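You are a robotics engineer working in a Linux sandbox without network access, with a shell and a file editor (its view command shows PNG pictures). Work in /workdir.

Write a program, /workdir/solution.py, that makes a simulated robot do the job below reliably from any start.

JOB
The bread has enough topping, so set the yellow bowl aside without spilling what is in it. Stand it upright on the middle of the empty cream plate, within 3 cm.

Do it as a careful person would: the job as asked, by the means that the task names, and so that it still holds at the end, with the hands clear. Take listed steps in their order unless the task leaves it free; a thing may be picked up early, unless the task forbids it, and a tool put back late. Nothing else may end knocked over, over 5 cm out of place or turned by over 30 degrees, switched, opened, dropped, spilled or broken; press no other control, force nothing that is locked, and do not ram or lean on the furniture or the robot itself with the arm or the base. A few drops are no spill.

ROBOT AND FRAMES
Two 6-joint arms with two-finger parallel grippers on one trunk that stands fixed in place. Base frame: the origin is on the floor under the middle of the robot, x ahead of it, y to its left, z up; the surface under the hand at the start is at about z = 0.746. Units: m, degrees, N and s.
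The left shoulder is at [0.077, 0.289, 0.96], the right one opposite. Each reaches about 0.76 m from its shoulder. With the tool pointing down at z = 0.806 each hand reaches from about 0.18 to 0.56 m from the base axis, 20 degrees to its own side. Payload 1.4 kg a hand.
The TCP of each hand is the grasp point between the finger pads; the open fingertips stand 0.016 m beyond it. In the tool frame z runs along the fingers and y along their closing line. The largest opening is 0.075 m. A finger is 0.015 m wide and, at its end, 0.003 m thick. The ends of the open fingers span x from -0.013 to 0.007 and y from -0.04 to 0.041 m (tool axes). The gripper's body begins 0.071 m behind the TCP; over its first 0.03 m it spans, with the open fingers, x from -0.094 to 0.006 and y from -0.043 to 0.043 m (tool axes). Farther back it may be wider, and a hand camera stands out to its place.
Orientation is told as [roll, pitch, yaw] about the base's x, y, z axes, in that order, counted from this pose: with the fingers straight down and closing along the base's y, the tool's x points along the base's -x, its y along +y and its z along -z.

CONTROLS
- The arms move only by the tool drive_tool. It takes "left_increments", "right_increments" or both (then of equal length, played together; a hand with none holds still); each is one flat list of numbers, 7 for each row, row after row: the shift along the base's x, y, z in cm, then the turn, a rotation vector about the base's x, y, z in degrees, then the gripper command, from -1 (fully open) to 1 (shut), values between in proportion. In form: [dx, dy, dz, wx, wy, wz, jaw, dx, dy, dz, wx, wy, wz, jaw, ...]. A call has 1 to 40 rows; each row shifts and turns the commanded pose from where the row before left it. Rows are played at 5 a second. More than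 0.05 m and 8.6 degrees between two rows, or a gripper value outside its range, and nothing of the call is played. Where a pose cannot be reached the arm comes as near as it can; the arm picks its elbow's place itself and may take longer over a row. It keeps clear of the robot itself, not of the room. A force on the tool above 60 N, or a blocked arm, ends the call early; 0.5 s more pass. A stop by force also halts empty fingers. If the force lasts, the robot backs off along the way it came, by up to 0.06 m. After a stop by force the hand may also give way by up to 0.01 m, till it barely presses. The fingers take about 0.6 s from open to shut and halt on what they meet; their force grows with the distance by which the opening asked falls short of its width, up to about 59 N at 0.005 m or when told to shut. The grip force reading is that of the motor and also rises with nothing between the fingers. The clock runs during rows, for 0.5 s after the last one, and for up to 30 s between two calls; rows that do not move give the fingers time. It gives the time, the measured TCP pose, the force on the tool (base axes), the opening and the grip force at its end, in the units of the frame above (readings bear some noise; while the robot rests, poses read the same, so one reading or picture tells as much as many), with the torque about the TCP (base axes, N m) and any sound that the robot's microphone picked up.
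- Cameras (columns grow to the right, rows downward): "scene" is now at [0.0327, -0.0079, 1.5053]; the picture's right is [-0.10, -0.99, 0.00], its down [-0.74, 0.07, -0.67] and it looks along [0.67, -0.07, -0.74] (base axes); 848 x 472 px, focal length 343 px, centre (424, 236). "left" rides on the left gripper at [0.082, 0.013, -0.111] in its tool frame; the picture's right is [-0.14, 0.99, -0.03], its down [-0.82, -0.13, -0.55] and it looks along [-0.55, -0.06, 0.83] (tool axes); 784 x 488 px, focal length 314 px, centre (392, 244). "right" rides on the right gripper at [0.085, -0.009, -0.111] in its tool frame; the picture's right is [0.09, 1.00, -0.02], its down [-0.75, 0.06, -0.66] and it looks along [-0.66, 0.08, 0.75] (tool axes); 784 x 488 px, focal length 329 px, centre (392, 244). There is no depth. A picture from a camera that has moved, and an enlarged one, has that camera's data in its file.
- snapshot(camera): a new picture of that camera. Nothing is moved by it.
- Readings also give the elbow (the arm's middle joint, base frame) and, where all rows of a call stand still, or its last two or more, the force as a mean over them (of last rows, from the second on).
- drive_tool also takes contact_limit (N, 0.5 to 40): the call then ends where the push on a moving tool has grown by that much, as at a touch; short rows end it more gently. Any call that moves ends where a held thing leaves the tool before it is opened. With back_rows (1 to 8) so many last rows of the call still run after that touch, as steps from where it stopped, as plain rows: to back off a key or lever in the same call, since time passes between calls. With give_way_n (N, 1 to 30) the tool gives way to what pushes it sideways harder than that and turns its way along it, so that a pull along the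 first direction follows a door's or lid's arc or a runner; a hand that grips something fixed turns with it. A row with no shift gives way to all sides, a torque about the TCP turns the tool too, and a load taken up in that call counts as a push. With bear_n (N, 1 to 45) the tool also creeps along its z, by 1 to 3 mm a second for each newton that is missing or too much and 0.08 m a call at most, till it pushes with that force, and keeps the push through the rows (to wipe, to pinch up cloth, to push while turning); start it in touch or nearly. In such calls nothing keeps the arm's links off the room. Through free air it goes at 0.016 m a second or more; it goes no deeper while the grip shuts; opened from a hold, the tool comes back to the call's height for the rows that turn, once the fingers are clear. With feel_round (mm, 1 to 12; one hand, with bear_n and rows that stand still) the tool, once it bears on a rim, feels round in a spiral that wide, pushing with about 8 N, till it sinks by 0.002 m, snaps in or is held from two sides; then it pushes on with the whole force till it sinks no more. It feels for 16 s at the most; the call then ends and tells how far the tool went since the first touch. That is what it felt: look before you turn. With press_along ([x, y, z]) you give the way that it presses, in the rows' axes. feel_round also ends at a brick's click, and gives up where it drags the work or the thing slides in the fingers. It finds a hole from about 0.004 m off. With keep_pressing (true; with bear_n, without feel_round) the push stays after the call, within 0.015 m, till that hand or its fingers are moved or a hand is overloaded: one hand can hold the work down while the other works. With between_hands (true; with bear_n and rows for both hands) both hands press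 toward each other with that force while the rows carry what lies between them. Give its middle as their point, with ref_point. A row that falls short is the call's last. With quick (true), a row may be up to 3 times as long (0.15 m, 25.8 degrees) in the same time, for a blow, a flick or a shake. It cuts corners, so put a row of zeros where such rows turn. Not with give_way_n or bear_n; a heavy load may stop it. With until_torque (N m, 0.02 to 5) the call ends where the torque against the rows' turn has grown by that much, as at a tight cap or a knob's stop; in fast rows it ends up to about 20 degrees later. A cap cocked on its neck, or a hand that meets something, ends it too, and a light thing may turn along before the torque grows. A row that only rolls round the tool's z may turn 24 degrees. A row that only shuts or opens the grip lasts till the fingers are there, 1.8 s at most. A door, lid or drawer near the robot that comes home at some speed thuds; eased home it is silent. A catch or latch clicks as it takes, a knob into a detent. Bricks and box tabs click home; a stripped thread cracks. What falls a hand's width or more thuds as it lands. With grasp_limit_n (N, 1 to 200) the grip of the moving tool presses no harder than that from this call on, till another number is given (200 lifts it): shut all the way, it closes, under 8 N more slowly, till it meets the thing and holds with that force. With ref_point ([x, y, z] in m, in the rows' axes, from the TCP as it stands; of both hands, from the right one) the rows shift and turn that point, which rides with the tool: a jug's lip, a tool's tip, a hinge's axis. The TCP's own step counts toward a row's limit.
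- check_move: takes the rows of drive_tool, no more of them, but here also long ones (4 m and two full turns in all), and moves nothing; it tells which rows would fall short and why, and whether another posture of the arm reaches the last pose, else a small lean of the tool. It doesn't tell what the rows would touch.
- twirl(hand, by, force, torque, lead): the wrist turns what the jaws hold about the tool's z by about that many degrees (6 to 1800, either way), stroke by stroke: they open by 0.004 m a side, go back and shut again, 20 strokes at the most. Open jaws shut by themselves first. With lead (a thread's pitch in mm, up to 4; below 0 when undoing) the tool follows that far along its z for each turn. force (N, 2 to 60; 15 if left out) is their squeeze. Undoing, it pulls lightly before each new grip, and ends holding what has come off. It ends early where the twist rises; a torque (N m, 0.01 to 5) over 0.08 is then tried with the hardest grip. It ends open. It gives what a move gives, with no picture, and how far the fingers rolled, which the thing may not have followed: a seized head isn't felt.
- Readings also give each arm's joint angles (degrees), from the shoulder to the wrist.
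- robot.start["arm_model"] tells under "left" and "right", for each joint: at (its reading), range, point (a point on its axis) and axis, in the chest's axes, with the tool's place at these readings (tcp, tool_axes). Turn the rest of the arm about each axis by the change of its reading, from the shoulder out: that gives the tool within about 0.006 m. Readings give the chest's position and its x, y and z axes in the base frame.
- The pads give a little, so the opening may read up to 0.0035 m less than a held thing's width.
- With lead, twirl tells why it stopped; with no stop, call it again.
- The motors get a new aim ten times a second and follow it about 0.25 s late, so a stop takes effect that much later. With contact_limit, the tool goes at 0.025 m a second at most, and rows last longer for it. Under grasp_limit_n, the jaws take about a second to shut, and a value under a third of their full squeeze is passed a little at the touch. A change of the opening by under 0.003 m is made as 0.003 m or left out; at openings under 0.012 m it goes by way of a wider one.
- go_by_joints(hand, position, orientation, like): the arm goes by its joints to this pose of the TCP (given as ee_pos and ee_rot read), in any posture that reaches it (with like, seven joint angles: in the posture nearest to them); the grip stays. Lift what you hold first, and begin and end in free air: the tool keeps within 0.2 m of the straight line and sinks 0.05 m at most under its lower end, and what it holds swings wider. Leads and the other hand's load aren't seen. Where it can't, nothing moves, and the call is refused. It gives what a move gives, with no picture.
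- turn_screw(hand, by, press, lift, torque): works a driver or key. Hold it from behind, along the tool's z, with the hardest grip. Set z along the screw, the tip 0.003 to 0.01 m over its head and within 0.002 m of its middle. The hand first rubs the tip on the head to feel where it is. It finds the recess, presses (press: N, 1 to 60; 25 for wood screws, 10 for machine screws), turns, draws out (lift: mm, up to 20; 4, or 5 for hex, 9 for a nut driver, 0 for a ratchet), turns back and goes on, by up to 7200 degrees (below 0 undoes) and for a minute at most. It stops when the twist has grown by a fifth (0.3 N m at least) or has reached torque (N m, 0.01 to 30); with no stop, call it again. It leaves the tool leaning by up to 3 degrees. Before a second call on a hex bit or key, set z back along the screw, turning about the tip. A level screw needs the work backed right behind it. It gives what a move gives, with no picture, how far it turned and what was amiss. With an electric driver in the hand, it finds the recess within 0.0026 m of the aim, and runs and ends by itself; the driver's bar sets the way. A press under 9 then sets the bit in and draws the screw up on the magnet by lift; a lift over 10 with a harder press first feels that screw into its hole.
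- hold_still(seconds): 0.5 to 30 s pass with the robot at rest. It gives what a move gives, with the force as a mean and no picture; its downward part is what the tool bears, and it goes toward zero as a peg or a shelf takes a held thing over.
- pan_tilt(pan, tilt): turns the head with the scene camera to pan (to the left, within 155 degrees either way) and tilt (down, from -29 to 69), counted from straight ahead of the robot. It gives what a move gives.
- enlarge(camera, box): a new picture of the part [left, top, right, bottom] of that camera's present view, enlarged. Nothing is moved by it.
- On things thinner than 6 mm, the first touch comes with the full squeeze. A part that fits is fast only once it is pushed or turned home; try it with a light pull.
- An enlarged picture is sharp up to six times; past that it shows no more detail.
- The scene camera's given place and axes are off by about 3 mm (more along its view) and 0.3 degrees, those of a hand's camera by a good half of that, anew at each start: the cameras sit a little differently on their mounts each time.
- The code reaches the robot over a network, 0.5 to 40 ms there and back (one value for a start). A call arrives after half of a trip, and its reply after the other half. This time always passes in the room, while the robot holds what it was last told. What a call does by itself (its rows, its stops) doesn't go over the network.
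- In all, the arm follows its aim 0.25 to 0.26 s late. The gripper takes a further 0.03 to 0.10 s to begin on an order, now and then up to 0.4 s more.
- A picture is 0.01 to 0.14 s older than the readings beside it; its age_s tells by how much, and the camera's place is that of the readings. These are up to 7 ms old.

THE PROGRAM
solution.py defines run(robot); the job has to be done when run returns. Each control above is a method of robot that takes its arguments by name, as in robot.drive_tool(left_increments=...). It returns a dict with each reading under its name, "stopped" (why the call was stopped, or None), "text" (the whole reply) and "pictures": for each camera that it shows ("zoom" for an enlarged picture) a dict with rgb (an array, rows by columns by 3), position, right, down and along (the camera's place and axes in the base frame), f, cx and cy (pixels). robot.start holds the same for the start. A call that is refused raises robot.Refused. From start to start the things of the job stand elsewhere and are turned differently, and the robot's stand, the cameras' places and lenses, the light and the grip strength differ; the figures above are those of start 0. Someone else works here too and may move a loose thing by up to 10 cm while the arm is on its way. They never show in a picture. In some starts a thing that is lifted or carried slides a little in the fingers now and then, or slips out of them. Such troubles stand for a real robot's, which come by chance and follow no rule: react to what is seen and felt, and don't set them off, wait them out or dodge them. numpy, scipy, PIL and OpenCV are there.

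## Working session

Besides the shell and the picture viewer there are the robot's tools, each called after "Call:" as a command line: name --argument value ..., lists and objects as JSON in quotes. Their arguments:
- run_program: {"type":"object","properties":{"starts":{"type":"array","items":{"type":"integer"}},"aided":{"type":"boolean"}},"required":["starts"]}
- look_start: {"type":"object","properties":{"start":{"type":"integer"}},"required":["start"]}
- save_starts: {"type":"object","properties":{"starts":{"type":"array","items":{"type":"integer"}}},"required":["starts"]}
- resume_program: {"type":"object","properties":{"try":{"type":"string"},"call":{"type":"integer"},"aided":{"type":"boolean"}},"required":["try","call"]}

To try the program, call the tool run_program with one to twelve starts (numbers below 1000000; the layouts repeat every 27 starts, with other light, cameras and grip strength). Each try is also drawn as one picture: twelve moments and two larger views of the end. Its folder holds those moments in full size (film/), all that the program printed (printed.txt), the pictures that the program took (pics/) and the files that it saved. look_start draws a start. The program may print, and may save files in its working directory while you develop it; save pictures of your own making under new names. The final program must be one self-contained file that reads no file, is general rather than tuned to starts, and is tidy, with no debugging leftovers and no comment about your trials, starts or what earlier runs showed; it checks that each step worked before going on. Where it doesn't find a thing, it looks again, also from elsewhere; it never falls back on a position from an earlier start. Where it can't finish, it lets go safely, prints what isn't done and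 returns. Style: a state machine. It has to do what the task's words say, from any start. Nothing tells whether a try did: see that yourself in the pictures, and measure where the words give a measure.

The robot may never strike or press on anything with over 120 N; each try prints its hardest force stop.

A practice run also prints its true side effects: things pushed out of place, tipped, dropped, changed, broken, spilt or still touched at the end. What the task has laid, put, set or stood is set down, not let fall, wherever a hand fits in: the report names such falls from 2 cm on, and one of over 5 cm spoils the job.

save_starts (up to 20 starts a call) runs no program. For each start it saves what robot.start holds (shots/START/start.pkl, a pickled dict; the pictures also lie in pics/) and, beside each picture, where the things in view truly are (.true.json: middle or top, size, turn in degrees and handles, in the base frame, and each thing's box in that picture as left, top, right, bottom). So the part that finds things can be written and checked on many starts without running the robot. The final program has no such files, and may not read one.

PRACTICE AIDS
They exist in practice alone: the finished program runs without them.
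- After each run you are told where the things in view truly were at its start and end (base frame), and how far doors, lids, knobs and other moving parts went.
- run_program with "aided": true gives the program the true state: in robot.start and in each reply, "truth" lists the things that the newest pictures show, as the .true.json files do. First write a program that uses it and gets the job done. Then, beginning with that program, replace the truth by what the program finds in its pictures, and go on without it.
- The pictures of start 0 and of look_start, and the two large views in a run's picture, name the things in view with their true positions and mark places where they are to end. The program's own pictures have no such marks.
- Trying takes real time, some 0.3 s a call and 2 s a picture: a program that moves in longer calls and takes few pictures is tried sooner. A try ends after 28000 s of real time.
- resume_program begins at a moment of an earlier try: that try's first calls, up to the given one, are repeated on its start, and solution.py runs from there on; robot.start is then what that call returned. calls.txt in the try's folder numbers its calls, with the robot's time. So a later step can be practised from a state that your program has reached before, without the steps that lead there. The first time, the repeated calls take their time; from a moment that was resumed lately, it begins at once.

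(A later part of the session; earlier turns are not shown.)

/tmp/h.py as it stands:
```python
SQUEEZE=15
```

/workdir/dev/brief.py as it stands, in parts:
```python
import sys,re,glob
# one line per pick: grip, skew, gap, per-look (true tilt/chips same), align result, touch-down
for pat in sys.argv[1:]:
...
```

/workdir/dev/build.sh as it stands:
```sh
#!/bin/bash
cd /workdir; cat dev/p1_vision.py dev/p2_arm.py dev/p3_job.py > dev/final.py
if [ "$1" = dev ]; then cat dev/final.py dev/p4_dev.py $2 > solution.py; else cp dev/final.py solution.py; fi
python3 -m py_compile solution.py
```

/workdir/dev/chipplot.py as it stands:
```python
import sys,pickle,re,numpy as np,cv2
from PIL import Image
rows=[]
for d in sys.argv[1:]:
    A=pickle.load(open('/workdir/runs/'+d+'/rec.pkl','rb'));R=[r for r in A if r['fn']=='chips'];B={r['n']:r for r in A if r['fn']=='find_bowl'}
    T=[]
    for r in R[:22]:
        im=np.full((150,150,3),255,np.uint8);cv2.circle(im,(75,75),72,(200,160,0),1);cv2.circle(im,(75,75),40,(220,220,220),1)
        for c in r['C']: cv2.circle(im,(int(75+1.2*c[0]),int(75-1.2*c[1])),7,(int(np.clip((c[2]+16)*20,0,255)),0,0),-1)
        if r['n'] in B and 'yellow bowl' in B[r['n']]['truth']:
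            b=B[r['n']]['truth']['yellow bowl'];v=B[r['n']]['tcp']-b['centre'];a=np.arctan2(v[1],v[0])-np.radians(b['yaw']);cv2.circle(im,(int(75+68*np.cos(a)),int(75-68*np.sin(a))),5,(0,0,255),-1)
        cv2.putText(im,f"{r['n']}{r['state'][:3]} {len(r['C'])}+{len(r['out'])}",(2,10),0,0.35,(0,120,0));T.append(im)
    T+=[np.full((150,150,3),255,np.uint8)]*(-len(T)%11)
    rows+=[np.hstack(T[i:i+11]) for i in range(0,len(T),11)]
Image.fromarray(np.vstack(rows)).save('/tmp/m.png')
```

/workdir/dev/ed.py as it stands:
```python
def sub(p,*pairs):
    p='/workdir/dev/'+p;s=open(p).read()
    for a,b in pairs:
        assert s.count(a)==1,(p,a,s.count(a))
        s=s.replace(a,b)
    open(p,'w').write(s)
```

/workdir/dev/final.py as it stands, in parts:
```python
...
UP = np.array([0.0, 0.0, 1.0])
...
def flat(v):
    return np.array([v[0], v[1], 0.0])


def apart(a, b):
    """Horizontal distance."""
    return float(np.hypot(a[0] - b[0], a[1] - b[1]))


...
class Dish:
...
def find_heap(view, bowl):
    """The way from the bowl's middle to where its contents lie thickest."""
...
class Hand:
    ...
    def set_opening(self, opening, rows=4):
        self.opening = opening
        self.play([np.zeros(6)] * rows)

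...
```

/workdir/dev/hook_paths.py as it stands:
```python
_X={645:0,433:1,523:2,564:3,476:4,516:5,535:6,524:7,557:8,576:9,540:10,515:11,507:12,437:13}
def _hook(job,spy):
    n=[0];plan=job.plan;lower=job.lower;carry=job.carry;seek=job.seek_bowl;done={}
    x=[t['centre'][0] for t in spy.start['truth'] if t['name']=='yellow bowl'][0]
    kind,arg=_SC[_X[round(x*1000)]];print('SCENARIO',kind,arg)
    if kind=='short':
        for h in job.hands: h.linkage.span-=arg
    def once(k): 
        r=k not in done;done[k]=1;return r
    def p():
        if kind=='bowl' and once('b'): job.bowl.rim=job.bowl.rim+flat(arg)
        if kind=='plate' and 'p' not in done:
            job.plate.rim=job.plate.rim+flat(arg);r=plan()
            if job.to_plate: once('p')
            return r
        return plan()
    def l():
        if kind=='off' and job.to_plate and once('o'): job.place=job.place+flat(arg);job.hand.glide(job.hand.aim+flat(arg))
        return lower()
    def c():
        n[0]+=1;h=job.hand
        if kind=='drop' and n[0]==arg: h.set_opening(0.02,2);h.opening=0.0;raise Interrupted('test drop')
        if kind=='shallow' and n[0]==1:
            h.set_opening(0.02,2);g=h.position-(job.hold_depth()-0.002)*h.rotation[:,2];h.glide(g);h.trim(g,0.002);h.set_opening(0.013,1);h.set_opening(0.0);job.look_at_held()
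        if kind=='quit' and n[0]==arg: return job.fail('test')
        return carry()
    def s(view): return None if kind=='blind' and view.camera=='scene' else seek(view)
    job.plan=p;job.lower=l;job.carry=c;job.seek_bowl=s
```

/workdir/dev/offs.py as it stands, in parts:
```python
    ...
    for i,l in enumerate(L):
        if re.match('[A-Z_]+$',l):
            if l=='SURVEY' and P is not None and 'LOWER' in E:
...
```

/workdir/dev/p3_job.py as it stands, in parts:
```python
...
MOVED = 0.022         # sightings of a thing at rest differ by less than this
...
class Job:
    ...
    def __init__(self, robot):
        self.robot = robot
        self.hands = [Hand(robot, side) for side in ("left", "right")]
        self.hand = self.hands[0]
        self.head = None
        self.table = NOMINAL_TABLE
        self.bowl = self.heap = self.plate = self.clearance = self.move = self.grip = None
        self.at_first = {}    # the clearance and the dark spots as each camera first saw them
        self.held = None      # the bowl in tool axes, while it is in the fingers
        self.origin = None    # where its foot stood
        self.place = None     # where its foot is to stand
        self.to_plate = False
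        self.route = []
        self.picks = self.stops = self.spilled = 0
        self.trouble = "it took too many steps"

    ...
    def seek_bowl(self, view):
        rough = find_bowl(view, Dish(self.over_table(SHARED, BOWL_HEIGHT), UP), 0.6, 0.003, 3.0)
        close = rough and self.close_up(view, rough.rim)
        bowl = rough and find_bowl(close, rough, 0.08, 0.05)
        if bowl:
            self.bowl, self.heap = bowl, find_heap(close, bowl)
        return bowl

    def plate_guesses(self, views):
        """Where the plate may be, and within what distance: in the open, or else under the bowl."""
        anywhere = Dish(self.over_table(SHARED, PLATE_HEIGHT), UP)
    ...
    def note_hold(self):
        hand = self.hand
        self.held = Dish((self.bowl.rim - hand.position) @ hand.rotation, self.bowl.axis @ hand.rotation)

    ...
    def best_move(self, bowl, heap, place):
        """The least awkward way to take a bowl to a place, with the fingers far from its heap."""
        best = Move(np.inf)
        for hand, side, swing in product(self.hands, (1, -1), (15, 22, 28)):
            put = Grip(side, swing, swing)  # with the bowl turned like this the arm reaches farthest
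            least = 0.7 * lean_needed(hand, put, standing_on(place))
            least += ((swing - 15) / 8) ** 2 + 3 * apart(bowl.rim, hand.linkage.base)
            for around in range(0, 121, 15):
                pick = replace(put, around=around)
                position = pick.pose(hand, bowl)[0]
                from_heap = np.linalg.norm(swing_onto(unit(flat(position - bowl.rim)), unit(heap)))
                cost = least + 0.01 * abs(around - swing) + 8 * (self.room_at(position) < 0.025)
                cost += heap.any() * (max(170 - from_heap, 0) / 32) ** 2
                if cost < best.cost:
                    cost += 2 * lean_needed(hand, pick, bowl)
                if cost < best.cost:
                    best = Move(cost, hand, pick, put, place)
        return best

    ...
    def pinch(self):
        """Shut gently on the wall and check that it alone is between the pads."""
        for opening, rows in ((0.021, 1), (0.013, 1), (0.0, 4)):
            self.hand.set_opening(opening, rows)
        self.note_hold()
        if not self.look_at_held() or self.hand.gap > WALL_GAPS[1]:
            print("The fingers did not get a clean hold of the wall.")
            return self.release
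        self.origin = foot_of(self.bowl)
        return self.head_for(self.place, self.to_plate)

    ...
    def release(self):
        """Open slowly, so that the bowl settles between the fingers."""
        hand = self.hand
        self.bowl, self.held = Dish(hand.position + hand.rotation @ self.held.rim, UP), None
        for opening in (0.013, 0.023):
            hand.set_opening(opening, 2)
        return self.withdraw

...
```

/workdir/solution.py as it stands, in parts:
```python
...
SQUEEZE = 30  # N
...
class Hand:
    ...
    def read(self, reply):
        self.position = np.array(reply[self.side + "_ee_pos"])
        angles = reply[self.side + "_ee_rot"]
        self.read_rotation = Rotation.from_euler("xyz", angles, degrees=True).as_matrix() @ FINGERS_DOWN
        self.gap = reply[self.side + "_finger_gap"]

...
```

```bash
cd /workdir && python3 dev/brief.py '02[1-4]*' 2>&1 | cut -c1-230; echo; python3 dev/brief.py '02[5-8]*' '031*' '034*' '03[7-9]*' | grep -B2 -E '![012]/1[0-4]d[0-9]+ (z|ALI|LOW)' | grep -vE 'PIN z[0-9]+t[0-9]![012]/1[0-4]d[0-9]+( z[0-9]+t[0-9]+d[0-9]+)+ (ALI|LOW)' | awk '/^0/{n=$1} /d[0-9]+ z[0-9]+t[0-9]+![012]\//{print n}' | uniq | tr '\n' ' '
```

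```text
021_start3
Traceback (most recent call last):
  File "/workdir/dev/brief.py", line 6, in <module>
    for l in open(d+'/log.txt'):
             ~~~~^^^^^^^^^^^^^^
FileNotFoundError: [Errno 2] No such file or directory: '/workdir/runs/021_start3/log.txt'
Traceback (most recent call last):
  File "/workdir/dev/brief.py", line 14, in <module>
    m=re.search(r'PLAN (.)\w+ Grip\(side=(\S+), around=(\S+), swing=(\S+)\) put (\d+).*(True|False)',l);out+=f'{m[1]}({m[2]},{m[3]},{m[4]})>{m[5]}{m[6][0]}'
                                                                                                                ~^^^
TypeError: 'NoneType' object is not subscriptable
```

```bash
cd /workdir && cat > dev/slides.py <<'E'
import sys,re,glob,os,collections
S=collections.defaultdict(lambda:[0,0,[]])
for d in sorted(glob.glob('/workdir/runs/0[2-9]*')):
    f=d+'/log.txt'
    if not os.path.exists(f) or 'def _hook' in open(d+'/solution.py').read(): continue
    q=re.findall(r'^SQUEEZE ?= ?(\d+)',open(d+'/solution.py').read(),re.M)[-1];st='';S[q][0]+=1;same=None;dep=None;th=''
    for l in open(f):
        if re.match('[A-Z_]+$',l): st=l.strip();S[q][1]+=st=='PINCH'
        if 'thud' in l: th='T'
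        if 'left the tool' in l: S[q][2].append(d.split('/')[-1]+':DROP')
        if 'chips same' in l: same=tuple(map(int,l.split()[-1].split('/')))
        if 'HELD' in l:
            x=float(l.split()[-1])
            if st in('LIFT','CARRY','ALIGN','LOWER') and same and ((same[1]>7 and same[0]<0.25*same[1]) or x<dep-2.5): S[q][2].append(d.split('/')[-1].replace('start','')+f':{same[0]}/{same[1]}{th}({x-dep:.0f})')
            dep=x;same=None;th=''
for q,(n,p,e) in S.items(): print(q,'N runs',n,'picks',p,'events',len(e),*e)
E
python3 dev/slides.py
```

```text
30 N runs 74 picks 114 events 41 024_0:9/14(-3) 024_5:12/13(-4) 025_3:9/9(-9) 025_7:4/4(-6) 025_7:4/4(-3) 025_8:0/14(-0) 025_8:14/14(-3) 026_10:5/5(-5) 026_10:0/9(-3) 026_10:11/11(-7) 026_10:8/14(-6) 026_11:10/10(-10) 026_12:0/14(-2) 026_27:14/14(-3) 026_28:14/14(-9) 026_30:10/10(-4) 026_30:0/11(-2) 026_30:11/11(-9) 026_32:12/14(-3) 026_34:3/3(-8) 026_35:14/14(-3) 028_39:0/14(-1) 028_56:2/14(-1) 028_60:2/13T(-4) 028_61:0/14(-1) 031_60:0/12(-1) 031_61:5/5(-3) 031_61:5/7(-4) 031_62:0/14(0) 031_66:1/14(-1) 031_92:12/14(-3) 034_301:0/14(1) 034_301:0/14(-2) 037_18:2/14(-1) 038_116:0/14(-1) 038_18:13/14(-4) 038_41:0/11(-1) 038_46:0/14T(0) 039_115:0/13(0) 039_115:12/14(-3) 039_46:1/14T(-3)
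15 N runs 3 picks 4 events 0
```

```bash
cd /workdir && dev/build.sh dev /tmp/h.py
```

```text
(no output)
```

Call:
run_program --starts '[8,10,12,30,39,56,61,66,301,116,41,115]' --aided true

```text
start 8: the program ran to its end; ended at 61 s after 53 calls; force stops 0; side effects: none; picture: runs/041_start8/film.png
truly, at the start (base frame, m): yellow bowl middle [0.557, -0.059, 0.777], turned 45.0 degrees; plate middle [0.561, 0.158, 0.761], turned 154.0 degrees; chocolate chip middle [0.537, -0.083, 0.762], turned 101.0 degrees; chocolate chip middle [0.544, -0.046, 0.761], turned -14.0 degrees; chocolate chip middle [0.557, -0.081, 0.761], turned 110.0 degrees; chocolate chip middle [0.558, -0.063, 0.761], turned -44.0 degrees; chocolate chip middle [0.556, -0.05, 0.761], turned 41.0 degrees; chocolate chip middle [0.568, -0.086, 0.762], turned 85.0 degrees; chocolate chip middle [0.571, -0.059, 0.761], turned 103.0 degrees; chocolate chip middle [0.581, -0.065, 0.771], turned -159.0 degrees; chocolate chip middle [0.577, -0.079, 0.761], turned -51.0 degrees; chocolate chip middle [0.572, -0.044, 0.761], turned 6.0 degrees; chocolate chip middle [0.583, -0.074, 0.765], turned 117.0 degrees; chocolate chip middle [0.58, -0.05, 0.764], turned -69.0 degrees; chocolate chip middle [0.591, -0.064, 0.774], turned 109.0 degrees; chocolate chip middle [0.59, -0.078, 0.768], turned 8.0 degrees
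truly, at the end (base frame, m): yellow bowl middle [0.562, 0.16, 0.787], turned 49.0 degrees; plate middle [0.561, 0.158, 0.761], turned 154.0 degrees; pink bowl middle [0.562, 0.672, 0.777], turned -65.0 degrees
The bowl stands 21.7 cm from the plate's middle.
The bowl stands 0.5 cm from the plate's middle.
Done: the bowl stands upright on the middle of the plate, and no spill is seen.

start 10: the program ran to its end; ended at 65 s after 54 calls; force stops 0; side effects: chip bowl was pushed out of place; picture: runs/041_start10/film.png
truly, at the start (base frame, m): yellow bowl middle [0.54, -0.081, 0.772], turned -166.0 degrees; plate middle [0.677, 0.199, 0.756], turned -104.0 degrees; chocolate chip middle [0.513, -0.059, 0.769], turned -101.0 degrees; chocolate chip middle [0.522, -0.063, 0.766], turned -10.0 degrees; chocolate chip middle [0.544, -0.052, 0.757], turned -126.0 degrees; chocolate chip middle [0.551, -0.061, 0.757], turned -101.0 degrees; chocolate chip middle [0.536, -0.089, 0.756], turned -170.0 degrees; chocolate chip middle [0.569, -0.07, 0.757], turned -109.0 degrees; chocolate chip middle [0.545, -0.099, 0.756], turned 135.0 degrees
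truly, at the end (base frame, m): yellow bowl middle [0.687, 0.195, 0.782], turned -93.0 degrees; plate middle [0.677, 0.199, 0.756], turned -104.0 degrees
The bowl stands 31.1 cm from the plate's middle.
The bowl stands 1.2 cm from the plate's middle.
Done: the bowl stands upright on the middle of the plate, and no spill is seen.

start 12: the program ran to its end; ended at 100 s after 88 calls; force stops 0; side effects: none; picture: runs/041_start12/film.png
truly, at the start (base frame, m): yellow bowl middle [0.507, -0.279, 0.785], turned 9.0 degrees; plate middle [0.532, 0.157, 0.769], turned 163.0 degrees; chocolate chip middle [0.494, -0.298, 0.769], turned 74.0 degrees; chocolate chip middle [0.523, -0.315, 0.776], turned -28.0 degrees; chocolate chip middle [0.512, -0.307, 0.769], turned -87.0 degrees; chocolate chip middle [0.519, -0.307, 0.773], turned 80.0 degrees; chocolate chip middle [0.523, -0.299, 0.779], turned 165.0 degrees; chocolate chip middle [0.532, -0.303, 0.782], turned 73.0 degrees; chocolate chip middle [0.506, -0.283, 0.769], turned -80.0 degrees; chocolate chip middle [0.523, -0.295, 0.769], turned -32.0 degrees; chocolate chip middle [0.519, -0.287, 0.769], turned 67.0 degrees; chocolate chip middle [0.534, -0.304, 0.772], turned -171.0 degrees; chocolate chip middle [0.535, -0.295, 0.769], turned -71.0 degrees; chocolate chip middle [0.531, -0.286, 0.772], turned -106.0 degrees; chocolate chip middle [0.528, -0.276, 0.769], turned -30.0 degrees; chocolate chip middle [0.54, -0.282, 0.77], turned 77.0 degrees
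truly, at the end (base frame, m): yellow bowl middle [0.541, 0.159, 0.795], turned 45.0 degrees; plate middle [0.537, 0.155, 0.769], turned 163.0 degrees; pink bowl middle [0.613, 0.575, 0.785], turned -65.0 degrees; chocolate chip middle [0.528, 0.171, 0.78], turned -15.0 degrees
The bowl stands 43.5 cm from the plate's middle.
The bowl stands 25.9 cm from the plate's middle.
The bowl stands 0.4 cm from the plate's middle.
Done: the bowl stands upright on the middle of the plate, and no spill is seen.

start 30: the program ran to its end; ended at 102 s after 88 calls; force stops 0; side effects: none; picture: runs/041_start30/film.png
truly, at the start (base frame, m): yellow bowl middle [0.564, -0.134, 0.777], turned -151.0 degrees; plate middle [0.622, 0.206, 0.761], turned -67.0 degrees; chocolate chip middle [0.56, -0.105, 0.762], turned -111.0 degrees; chocolate chip middle [0.569, -0.112, 0.762], turned -86.0 degrees; chocolate chip middle [0.589, -0.116, 0.762], turned -94.0 degrees
truly, at the end (base frame, m): yellow bowl middle [0.627, 0.203, 0.787], turned -34.0 degrees; plate middle [0.622, 0.206, 0.761], turned -67.0 degrees
The bowl stands 34.4 cm from the plate's middle.
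The bowl stands 28.4 cm from the plate's middle.
The bowl stands 0.8 cm from the plate's middle.
Done: the bowl stands upright on the middle of the plate, and no spill is seen.

start 39: the program ran to its end; ended at 99 s after 88 calls; force stops 0; side effects: none; picture: runs/041_start39/film.png
truly, at the start (base frame, m): yellow bowl middle [0.507, -0.279, 0.785], turned 9.0 degrees; plate middle [0.532, 0.157, 0.769], turned 163.0 degrees; chocolate chip middle [0.5, -0.307, 0.77], turned 48.0 degrees; chocolate chip middle [0.512, -0.307, 0.769], turned -87.0 degrees; chocolate chip middle [0.523, -0.315, 0.776], turned -28.0 degrees; chocolate chip middle [0.519, -0.307, 0.773], turned 80.0 degrees; chocolate chip middle [0.523, -0.299, 0.779], turned 165.0 degrees; chocolate chip middle [0.532, -0.303, 0.782], turned 73.0 degrees; chocolate chip middle [0.519, -0.287, 0.769], turned 67.0 degrees; chocolate chip middle [0.535, -0.295, 0.769], turned -71.0 degrees; chocolate chip middle [0.531, -0.286, 0.772], turned -106.0 degrees; chocolate chip middle [0.528, -0.276, 0.769], turned -30.0 degrees; chocolate chip middle [0.54, -0.282, 0.77], turned 77.0 degrees
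truly, at the end (base frame, m): yellow bowl middle [0.538, 0.156, 0.795], turned 37.0 degrees; plate middle [0.538, 0.155, 0.769], turned 163.0 degrees; pink bowl middle [0.613, 0.575, 0.785], turned -65.0 degrees
The bowl stands 43.4 cm from the plate's middle.
The bowl stands 25.3 cm from the plate's middle.
The bowl stands 0.1 cm from the plate's middle.
Done: the bowl stands upright on the middle of the plate, and no spill is seen.

start 56: the program ran to its end; ended at 113 s after 93 calls; force stops 0; side effects: none; picture: runs/041_start56/film.png
truly, at the start (base frame, m): yellow bowl middle [0.523, -0.219, 0.766], turned -74.0 degrees; plate middle [0.571, 0.198, 0.751], turned 83.0 degrees; chocolate chip middle [0.502, -0.246, 0.764], turned -10.0 degrees; chocolate chip middle [0.506, -0.237, 0.76], turned 82.0 degrees; chocolate chip middle [0.52, -0.243, 0.753], turned 171.0 degrees; chocolate chip middle [0.516, -0.232, 0.751], turned -16.0 degrees; chocolate chip middle [0.529, -0.24, 0.751], turned -113.0 degrees; chocolate chip middle [0.519, -0.219, 0.751], turned -163.0 degrees; chocolate chip middle [0.531, -0.223, 0.75], turned -78.0 degrees; chocolate chip middle [0.512, -0.19, 0.752], turned -18.0 degrees; chocolate chip middle [0.528, -0.201, 0.75], turned -74.0 degrees; chocolate chip middle [0.541, -0.214, 0.751], turned -134.0 degrees
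truly, at the end (base frame, m): yellow bowl middle [0.578, 0.197, 0.777], turned 16.0 degrees; plate middle [0.571, 0.198, 0.751], turned 83.0 degrees
The bowl stands 41.9 cm from the plate's middle.
The bowl stands 31.5 cm from the plate's middle.
The bowl stands 1.1 cm from the plate's middle.
Done: the bowl stands upright on the middle of the plate, and no spill is seen.

start 61: the program ran to its end; ended at 117 s after 94 calls; force stops 0; side effects: chip bowl was pushed out of place; picture: runs/041_start61/film.png
truly, at the start (base frame, m): yellow bowl middle [0.524, -0.278, 0.773], turned -135.0 degrees; plate middle [0.638, 0.091, 0.758], turned 76.0 degrees; chocolate chip middle [0.537, -0.29, 0.758], turned 166.0 degrees
truly, at the end (base frame, m): yellow bowl middle [0.642, 0.09, 0.784], turned 75.0 degrees; plate middle [0.638, 0.091, 0.758], turned 76.0 degrees; pink bowl middle [0.608, 0.584, 0.773], turned -76.0 degrees
The bowl stands 38.6 cm from the plate's middle.
The bowl stands 26.9 cm from the plate's middle.
The bowl stands 0.8 cm from the plate's middle.
Done: the bowl stands upright on the middle of the plate, and no spill is seen.

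start 66: the program ran to its end; ended at 106 s after 91 calls; force stops 0; side effects: none; picture: runs/041_start66/film.png
truly, at the start (base frame, m): yellow bowl middle [0.507, -0.279, 0.785], turned 9.0 degrees; plate middle [0.532, 0.157, 0.769], turned 163.0 degrees; chocolate chip middle [0.477, -0.287, 0.77], turned 65.0 degrees; chocolate chip middle [0.489, -0.272, 0.769], turned 9.0 degrees; chocolate chip middle [0.504, -0.261, 0.769], turned -51.0 degrees; chocolate chip middle [0.494, -0.298, 0.769], turned 74.0 degrees; chocolate chip middle [0.506, -0.283, 0.769], turned -80.0 degrees; chocolate chip middle [0.5, -0.307, 0.77], turned 48.0 degrees; chocolate chip middle [0.512, -0.272, 0.769], turned 5.0 degrees; chocolate chip middle [0.523, -0.299, 0.779], turned 165.0 degrees; chocolate chip middle [0.519, -0.287, 0.769], turned 67.0 degrees; chocolate chip middle [0.512, -0.307, 0.769], turned -87.0 degrees; chocolate chip middle [0.519, -0.307, 0.773], turned 80.0 degrees; chocolate chip middle [0.532, -0.303, 0.782], turned 73.0 degrees; chocolate chip middle [0.523, -0.315, 0.776], turned -28.0 degrees; chocolate chip middle [0.523, -0.295, 0.769], turned -32.0 degrees
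truly, at the end (base frame, m): yellow bowl middle [0.535, 0.157, 0.795], turned 46.0 degrees; plate middle [0.537, 0.156, 0.769], turned 163.0 degrees; pink bowl middle [0.613, 0.575, 0.785], turned -65.0 degrees; chocolate chip middle [0.526, 0.17, 0.78], turned -21.0 degrees
The bowl stands 43.6 cm from the plate's middle.
The bowl stands 25.9 cm from the plate's middle.
The bowl stands 0.2 cm from the plate's middle.
Done: the bowl stands upright on the middle of the plate, and no spill is seen.

start 301: the program ran to its end; ended at 105 s after 87 calls; force stops 0; side effects: none; picture: runs/041_start301/film.png
truly, at the start (base frame, m): yellow bowl middle [0.476, -0.155, 0.776], turned -175.0 degrees; plate middle [0.624, 0.153, 0.76], turned 164.0 degrees; chocolate chip middle [0.453, -0.13, 0.773], turned -110.0 degrees; chocolate chip middle [0.462, -0.119, 0.767], turned 148.0 degrees; chocolate chip middle [0.45, -0.129, 0.763], turned 6.0 degrees; chocolate chip middle [0.458, -0.126, 0.761], turned 66.0 degrees; chocolate chip middle [0.461, -0.135, 0.77], turned -18.0 degrees; chocolate chip middle [0.473, -0.127, 0.76], turned 90.0 degrees; chocolate chip middle [0.461, -0.139, 0.76], turned 145.0 degrees; chocolate chip middle [0.484, -0.127, 0.761], turned -135.0 degrees; chocolate chip middle [0.464, -0.146, 0.76], turned -117.0 degrees; chocolate chip middle [0.49, -0.138, 0.76], turned -110.0 degrees; chocolate chip middle [0.477, -0.151, 0.76], turned 97.0 degrees; chocolate chip middle [0.478, -0.173, 0.76], turned 126.0 degrees; chocolate chip middle [0.471, -0.162, 0.76], turned -178.0 degrees; chocolate chip middle [0.506, -0.149, 0.761], turned -118.0 degrees
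truly, at the end (base frame, m): yellow bowl middle [0.62, 0.147, 0.786], turned 54.0 degrees; plate middle [0.624, 0.153, 0.76], turned 164.0 degrees; pink bowl middle [0.526, 0.651, 0.776], turned -91.0 degrees
The bowl stands 34.2 cm from the plate's middle.
The bowl stands 31.2 cm from the plate's middle.
The bowl stands 0.5 cm from the plate's middle.
Done: the bowl stands upright on the middle of the plate, and no spill is seen.

start 116: the program ran to its end; ended at 54 s after 50 calls; force stops 0; side effects: none; picture: runs/041_start116/film.png
truly, at the start (base frame, m): yellow bowl middle [0.557, -0.059, 0.777], turned 45.0 degrees; plate middle [0.561, 0.158, 0.761], turned 154.0 degrees; chocolate chip middle [0.572, -0.044, 0.761], turned 6.0 degrees; chocolate chip middle [0.558, -0.063, 0.761], turned -44.0 degrees; chocolate chip middle [0.585, -0.042, 0.762], turned 114.0 degrees; chocolate chip middle [0.58, -0.05, 0.764], turned -69.0 degrees; chocolate chip middle [0.537, -0.083, 0.762], turned 101.0 degrees; chocolate chip middle [0.557, -0.081, 0.761], turned 110.0 degrees; chocolate chip middle [0.568, -0.086, 0.762], turned 85.0 degrees
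truly, at the end (base frame, m): yellow bowl middle [0.563, 0.165, 0.787], turned 58.0 degrees; plate middle [0.561, 0.158, 0.761], turned 154.0 degrees; pink bowl middle [0.562, 0.672, 0.777], turned -65.0 degrees
The bowl stands 21.7 cm from the plate's middle.
The bowl stands 0.8 cm from the plate's middle.
Done: the bowl stands upright on the middle of the plate, and no spill is seen.

start 41: the program ran to its end; ended at 59 s after 52 calls; force stops 0; side effects: none; picture: runs/041_start41/film.png
truly, at the start (base frame, m): yellow bowl middle [0.568, -0.051, 0.778], turned -9.0 degrees; plate middle [0.497, 0.227, 0.763], turned -144.0 degrees; chocolate chip middle [0.566, -0.055, 0.763], turned -97.0 degrees; chocolate chip middle [0.577, -0.063, 0.763], turned 49.0 degrees; chocolate chip middle [0.589, -0.055, 0.763], turned -47.0 degrees; chocolate chip middle [0.553, -0.076, 0.764], turned 31.0 degrees; chocolate chip middle [0.715, 0.054, 0.78], turned -164.0 degrees; chocolate chip middle [0.589, -0.065, 0.766], turned -123.0 degrees
truly, at the end (base frame, m): yellow bowl middle [0.501, 0.218, 0.789], turned 17.0 degrees; plate middle [0.502, 0.226, 0.763], turned -144.0 degrees; chocolate chip middle [0.482, 0.222, 0.773], turned 20.0 degrees; chocolate chip middle [0.495, 0.235, 0.773], turned -42.0 degrees; chocolate chip middle [0.475, 0.208, 0.774], turned 80.0 degrees; chocolate chip middle [0.505, 0.225, 0.773], turned 16.0 degrees; chocolate chip middle [0.5, 0.213, 0.773], turned -71.0 degrees; chocolate chip middle [0.49, 0.198, 0.774], turned 64.0 degrees; chocolate chip middle [0.521, 0.226, 0.774], turned -17.0 degrees; chocolate chip middle [0.512, 0.213, 0.774], turned 100.0 degrees; chocolate chip middle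 [0.493, 0.189, 0.774], turned 82.0 degrees; chocolate chip middle [0.507, 0.202, 0.775], turned 29.0 degrees; chocolate chip middle [0.522, 0.216, 0.776], turned -99.0 degrees; chocolate chip middle [0.517, 0.207, 0.773], turned -28.0 degrees; chocolate chip middle [0.504, 0.193, 0.773], turned -79.0 degrees; chocolate chip middle [0.533, 0.218, 0.774], turned 70.0 degrees
The bowl stands 28.6 cm from the plate's middle.
The bowl stands 0.9 cm from the plate's middle.
Done: the bowl stands upright on the middle of the plate, and no spill is seen.

start 115: the program ran to its end; ended at 114 s after 91 calls; force stops 0; side effects: none; picture: runs/041_start115/film.png
truly, at the start (base frame, m): yellow bowl middle [0.524, -0.278, 0.773], turned -135.0 degrees; plate middle [0.638, 0.091, 0.758], turned 76.0 degrees; chocolate chip middle [0.537, -0.29, 0.758], turned 166.0 degrees; chocolate chip middle [0.512, -0.251, 0.758], turned -95.0 degrees; chocolate chip middle [0.523, -0.255, 0.758], turned -70.0 degrees
truly, at the end (base frame, m): yellow bowl middle [0.639, 0.088, 0.784], turned 80.0 degrees; plate middle [0.638, 0.091, 0.758], turned 76.0 degrees; pink bowl middle [0.608, 0.584, 0.773], turned -76.0 degrees
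The bowl stands 38.5 cm from the plate's middle.
The bowl stands 27.0 cm from the plate's middle.
The bowl stands 0.6 cm from the plate's middle.
Done: the bowl stands upright on the middle of the plate, and no spill is seen.
```

```bash
cd /workdir && dev/build.sh; python3 dev/brief.py '041*' | cut -c1-260; python3 dev/slides.py | tail -1
```

```text
041_start10
   l(-1,60,28)>28T sk-0.3,-3.1,0.9 PIN z772t1!0/5d17 z801t3!0/7d13 z801t1d12 z809t3!7/14d7 z822t3d7 ALI z822t3 LOW z802t3d6 td8:[2,0,11] WIT z782t0
041_start115
   r(1,120,15)>0F sk1.,0.6,-0.1 PIN z774t2!5/14d19 z803t2d20 z804t1d18 z804t2d17 LOW z785t2d17 td8:[9,7,13] WIT z773t0
   l(1,90,22)>22T sk-0.4,-1.,-0.1 PIN z775t3d19 z803t3d20 z816t2d18 z830t2d19 ALI z830t2 LOW z806t2d18 td9:[1,-3,11] WIT z784t0
041_start116
   l(1,15,15)>15T sk2.6,2.5,-0.1 PIN z778t4!6/14d20 z799t3d21 z813t2d21 z815t1d20 ALI z815t1 LOW z800t0d20 td8:[4,-3,12] WIT z787t0
041_start12
   r(-1,30,15)>30F sk0.9,-0.7,-0.1 PIN z785t1d19 z809t6d20 z816t2d20 z817t1d20 LOW z795t0d20 td8:[7,4,12] WIT z785t0
   l(1,30,15)>15T sk-0.5,0.5,0.2 PIN z785t0d17 z808t5d18 z828t2d19 z830t1d19 ALI z830t1 LOW z810t0d19 td8:[5,-4,11] WIT z795t0
041_start30
   r(1,90,22)>90F sk0.2,1.5,0.2 PIN z777t0d19 z807t4d20 z805t2d19 LOW z793t1d19 td7:[4,0,10] WIT z777t0
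   l(-1,90,22)>22T sk-1.7,1.2,0.4 PIN z778t2d19 z803t2d20 z802t3d21 z810t4d21 z823t3d21 ALI z823t3 LOW z798t2d20 td6:[4,-1,10] WIT z787t0
041_start301
   r(1,120,15)>0F sk-0.5,2.8,0.7 PIN z776t1!7/14d20 z806t1d20 z804t7d21 LOW z784t6d20 td5:[5,2,11] WIT z776t0
   l(1,60,15)>15T sk-1.2,-0.6,0.2 PIN z777t3d21 z805t3d22 z806t2d22 z821t2d23 z826t2d23 ALI z826t2 LOW z802t1d22 td7:[2,-2,11] WIT z786t0
041_start39
   r(-1,30,15)>30F sk1.,-0.8,-0.1 PIN z785t0!8/14d19 z808t6d20 z816t1d19 z816t2d16 LOW z794t1d16 td8:[7,6,12] WIT z785t0
   l(1,45,15)>15T sk-0.4,-0.2,0.1 PIN z785t2!8/14d17 z814t4d18 z826t3!0/14d16 z827t1d17 ALI z827t1 LOW z810t0d16 td8:[6,-3,10] WIT z795t0
041_start41
   l(-1,15,22)>22T sk-0.7,0.5,0.2 PIN z779t2!1/8d17 z804t3d19 z817t1d14 z824t1d14 ALI z824t1 LOW z806t1!7/14d14 td9:[7,-3,11] WIT z789t0
041_start56
   r(-1,120,15)>90F sk-0.2,-1.4,0.3 PIN z767t1d20 z801t3d21 z798t1d21 z798t1d21 LOW z780t0d20 td8:[2,2,12] WIT z766t0
   l(-1,15,15)>15T sk-0.8,-0.9,0.4 PIN z767t1!8/14d18 z789t5d19 z797t1d18 z808t1d18 z817t0d19 ALI z817t0 LOW z792t0!8/14d18 td8:[3,-2,11] WIT z777t0
041_start61
   r(1,120,15)>0F sk1.,0.3,-0.2 PIN z774t1!3/14d17 z804t2d17 z806t3d16 z805t3d16 LOW z785t2d16 td8:[10,4,12] WIT z773t0
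   l(1,90,22)>22T sk-0.4,-1.2,-0.1 PIN z774t1!0/8d16 z806t2d17 z815t2!1/11d15 z829t2d16 ALI z829t2 LOW z804t2d16 td9:[4,-3,10] WIT z784t0
041_start66
   r(-1,45,15)>60F sk0.7,-0.8,-0. PIN z785t0d18 z811t5d18 z815t2d18 z822t0d18 LOW z796t0d17 td7:[5,3,11] WIT z785t0
   l(1,15,15)>15T sk-0.5,1.,0.3 PIN z785t1d17 z813t5d18 z825t2!1/14d16 z830t1d16 ALI z830t1 LOW z810t1d15 td9:[7,-4,12] WIT z795t0
041_start8
   l(1,30,15)>15T sk2.1,3.3,0.2 PIN z777t1!4/14d19 z806t3d19 z814t2d19 z815t3d16 ALI z815t3 LOW z801t1d16 td8:[4,-2,10] WIT z787t0
15 N runs 15 picks 24 events 8 041_10:0/7(-4) 041_10:7/14(-5) 041_39:13/14(-3) 041_39:0/14(-2) 041_41:10/11(-4) 041_61:1/11(-2) 041_66:1/14(-2) 041_8:14/14(-3)
```

```bash
cd /workdir && python3 dev/chipplot.py 041_start10 041_start61 041_start66
```

```text
(no output)
```

View /tmp/m.png

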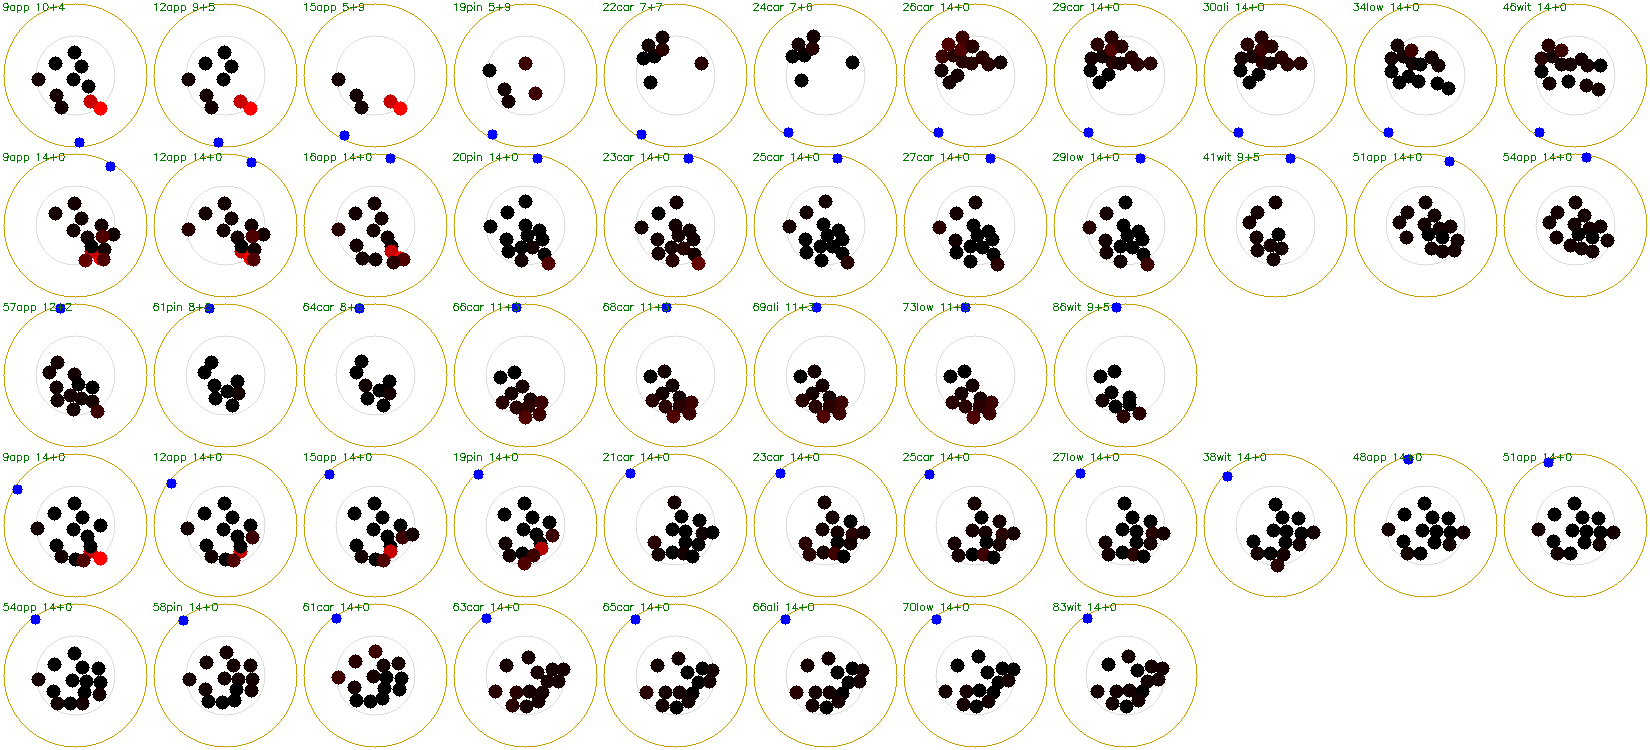

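```bash
cd /workdir && cat > dev/heaperr.py <<'E'
import sys,re,glob,os,numpy as np,collections
R=collections.defaultdict(list)
for pat in sys.argv[1:]:
  for d in sorted(glob.glob('/workdir/runs/'+pat)):
    f=d+'/log.txt'
    if not os.path.exists(f) or 'def _hook' in open(d+'/solution.py').read(): continue
    o=[];y0=None;st=''
    for l in open(f):
        if re.match('[A-Z_]+$',l): st=l.strip()
        m=re.search(r'\|  bowl \[(\S+), (\S+), \S+\] t\d+ y(\S+)',l)
        if m:
            yaw=float(m[3]);y0=yaw if y0 is None else y0
            if st=='PINCH': o[-1]+=f'>{(np.degrees(np.arctan2(p[1]-float(m[2]),p[0]-float(m[1])))-yaw)%360:.0f}'
        m=re.search(r' p \[(\S+), (\S+),',l)
        if m: p=float(m[1]),float(m[2])
        m=re.search(r'heap \[(\S+), (\S+),',l)
        if m: o.append(f'{(np.degrees(np.arctan2(float(m[2]),float(m[1])))-yaw)%360:.0f}r{np.hypot(float(m[1]),float(m[2])):.0f}')
    R[int(d.split('start')[-1])%27,round((y0+310)%360/10)*10].append(','.join(o))
for k in sorted(R,key=lambda k:k[1]): print(k,*R[k])
E
python3 dev/heaperr.py '028*' '03*' '04*'
```

```text
(20, 30) 315r22>125,60r16>277 315r22>125 315r22>127,314r15>136 310r23>125
(18, 40) 328r21>134,318r19>114 322r21>136,330r16>114 330r20>137,8r13>164
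(0, 80) 321r26>122 321r26>119
(5, 80) 341r25>143,10r13>148 332r24>143,15r13>150 335r23>143,333r14>137
(9, 90) 318r29>122,3r16>150
(6, 100) 334r24>140 334r24>138 339r23>140
(15, 100) 310r28>113,339r18>125
(10, 140) 331r24>243 334r24>103,2r19>128 335r25>115,330r20>140 334r24>242
(4, 140) 322r27>121,340r15>125 320r28>118,308r19>108 322r27>135,310r17>120
(3, 160) 323r22>75,317r28>184 323r22>76,317r26>179
(7, 180) 310r24>78,285r12>81 310r24>79,330r19>103 307r22>80,328r24>100 310r23>76,326r18>98 310r23>77,333r18>99 310r24>79,345r18>103
(2, 240) 299r27>147,315r24>143 299r27>159,286r29>119 356r44>185,29r51>201 299r27>142,317r14>134 298r28>147,309r20>143
(17, 260) 301r25>152
(1, 280) 303r24>157
(13, 300) 306r20>116 297r25>109 304r21>109
(14, 300) 304r19>122 307r17>139
(11, 320) 306r21>137 317r15>153 324r14>154
(12, 320) 302r21>146,286r11>109 297r22>131,308r13>128 311r17>145,311r7>111 302r21>143,329r15>142 302r21>144,319r17>129 308r18>146,317r17>130 302r21>146,334r14>137 299r23>132,322r13>127
(19, 340) 304r19>129,314r17>120 307r19>143,318r16>136 305r20>146,331r9>139 304r19>127,313r12>133
(16, 340) 303r22>136,305r17>124
(8, 360) 315r16>128 306r19>121 327r14>140 319r16>145 304r20>126 315r18>128 331r15>139
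```

```bash
cd /workdir && cat > /tmp/e.py <<'E'
import sys;sys.path.insert(0,'/workdir/dev')
from ed import sub
sub('p3_job.py',
("(max(170 - from_heap, 0) / 32) ** 2","(max(170 - from_heap, 0) / 32) ** 3"),
('''        if bowl:
            self.bowl, self.heap = bowl, find_heap(close, bowl)
        return bowl
''','''        if bowl:
            if not self.bowl or apart(bowl.rim, self.bowl.rim) > 2 * MOVED:
                self.heap = find_heap(close, bowl)
            self.bowl = bowl
        return bowl
'''),
('''        self.held = None      # the bowl in tool axes, while it is in the fingers
''','''        self.held = None      # the bowl in tool axes, while it is in the fingers
        self.taken_at = None  # the tool's rotation when it took the bowl
'''),
('''        self.origin = None    # where its foot stood
        self.place = None     # where its foot is to stand
''','''        self.origin = None    # where the bowl's foot stood
        self.place = None     # where it is to stand
'''),
('''            self.hand.set_opening(opening, rows)
        self.note_hold()
''','''            self.hand.set_opening(opening, rows)
        self.taken_at = self.hand.rotation
        self.note_hold()
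'''),
('''        self.bowl, self.held = Dish(hand.position + hand.rotation @ self.held.rim, UP), None
''','''        self.bowl, self.held = Dish(hand.position + hand.rotation @ self.held.rim, UP), None
        self.heap = flat(hand.rotation @ self.taken_at.T @ self.heap)
'''))
E
python3 /tmp/e.py && echo "SQUEEZE=11" > /tmp/h.py && dev/build.sh dev /tmp/h.py && python3 dev/evalplan.py '[0]' 2>&1 | cut -c1-150 | tail -16
```

```text
0 0  r(1,60,22) a163 put22 lean0/2 4.6s
1 0  l(-1,15,15) a172 put15 lean0/0 1.0s
2 0  r(-1,105,15) a156 put90 lean0/0 3.4s l(-1,15,15) a157 put15 lean0/0 1.1s
3 0  r(1,105,28) a139 put0 lean0/0 4.1s l(1,75,15) a143 put15 lean0/0 1.7s
4 0  r(1,105,15) a164 put0 lean0/0 2.8s l(1,75,15) a163 put15 lean0/0 1.3s
5 0  r(1,45,15) a156 put0 lean0/0 2.2s l(1,75,15) a158 put15 lean0/0 1.3s
6 0  r(1,90,22) a167 put22 lean0/2 4.3s
7 0  r(1,120,15) a123 put90 lean0/0 5.1s l(-1,90,22) a133 put22 lean0/0 1.5s
8 0  l(1,15,15) a159 put15 lean0/0 0.8s
9 0  r(1,60,15) a163 put0 lean0/0 2.7s l(1,75,15) a167 put15 lean0/0 0.9s
10 0  r(1,90,22) a146 put0 lean0/0 2.9s l(1,90,22) a164 put22 lean0/0 1.5s
11 0  l(1,30,28) a164 put28 lean0/0 0.7s
12 0  r(-1,15,15) a156 put30 lean0/0 4.3s l(1,15,15) a173 put15 lean0/0 0.6s
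13 0  l(-1,15,15) a168 put15 lean0/0 1.1s
```

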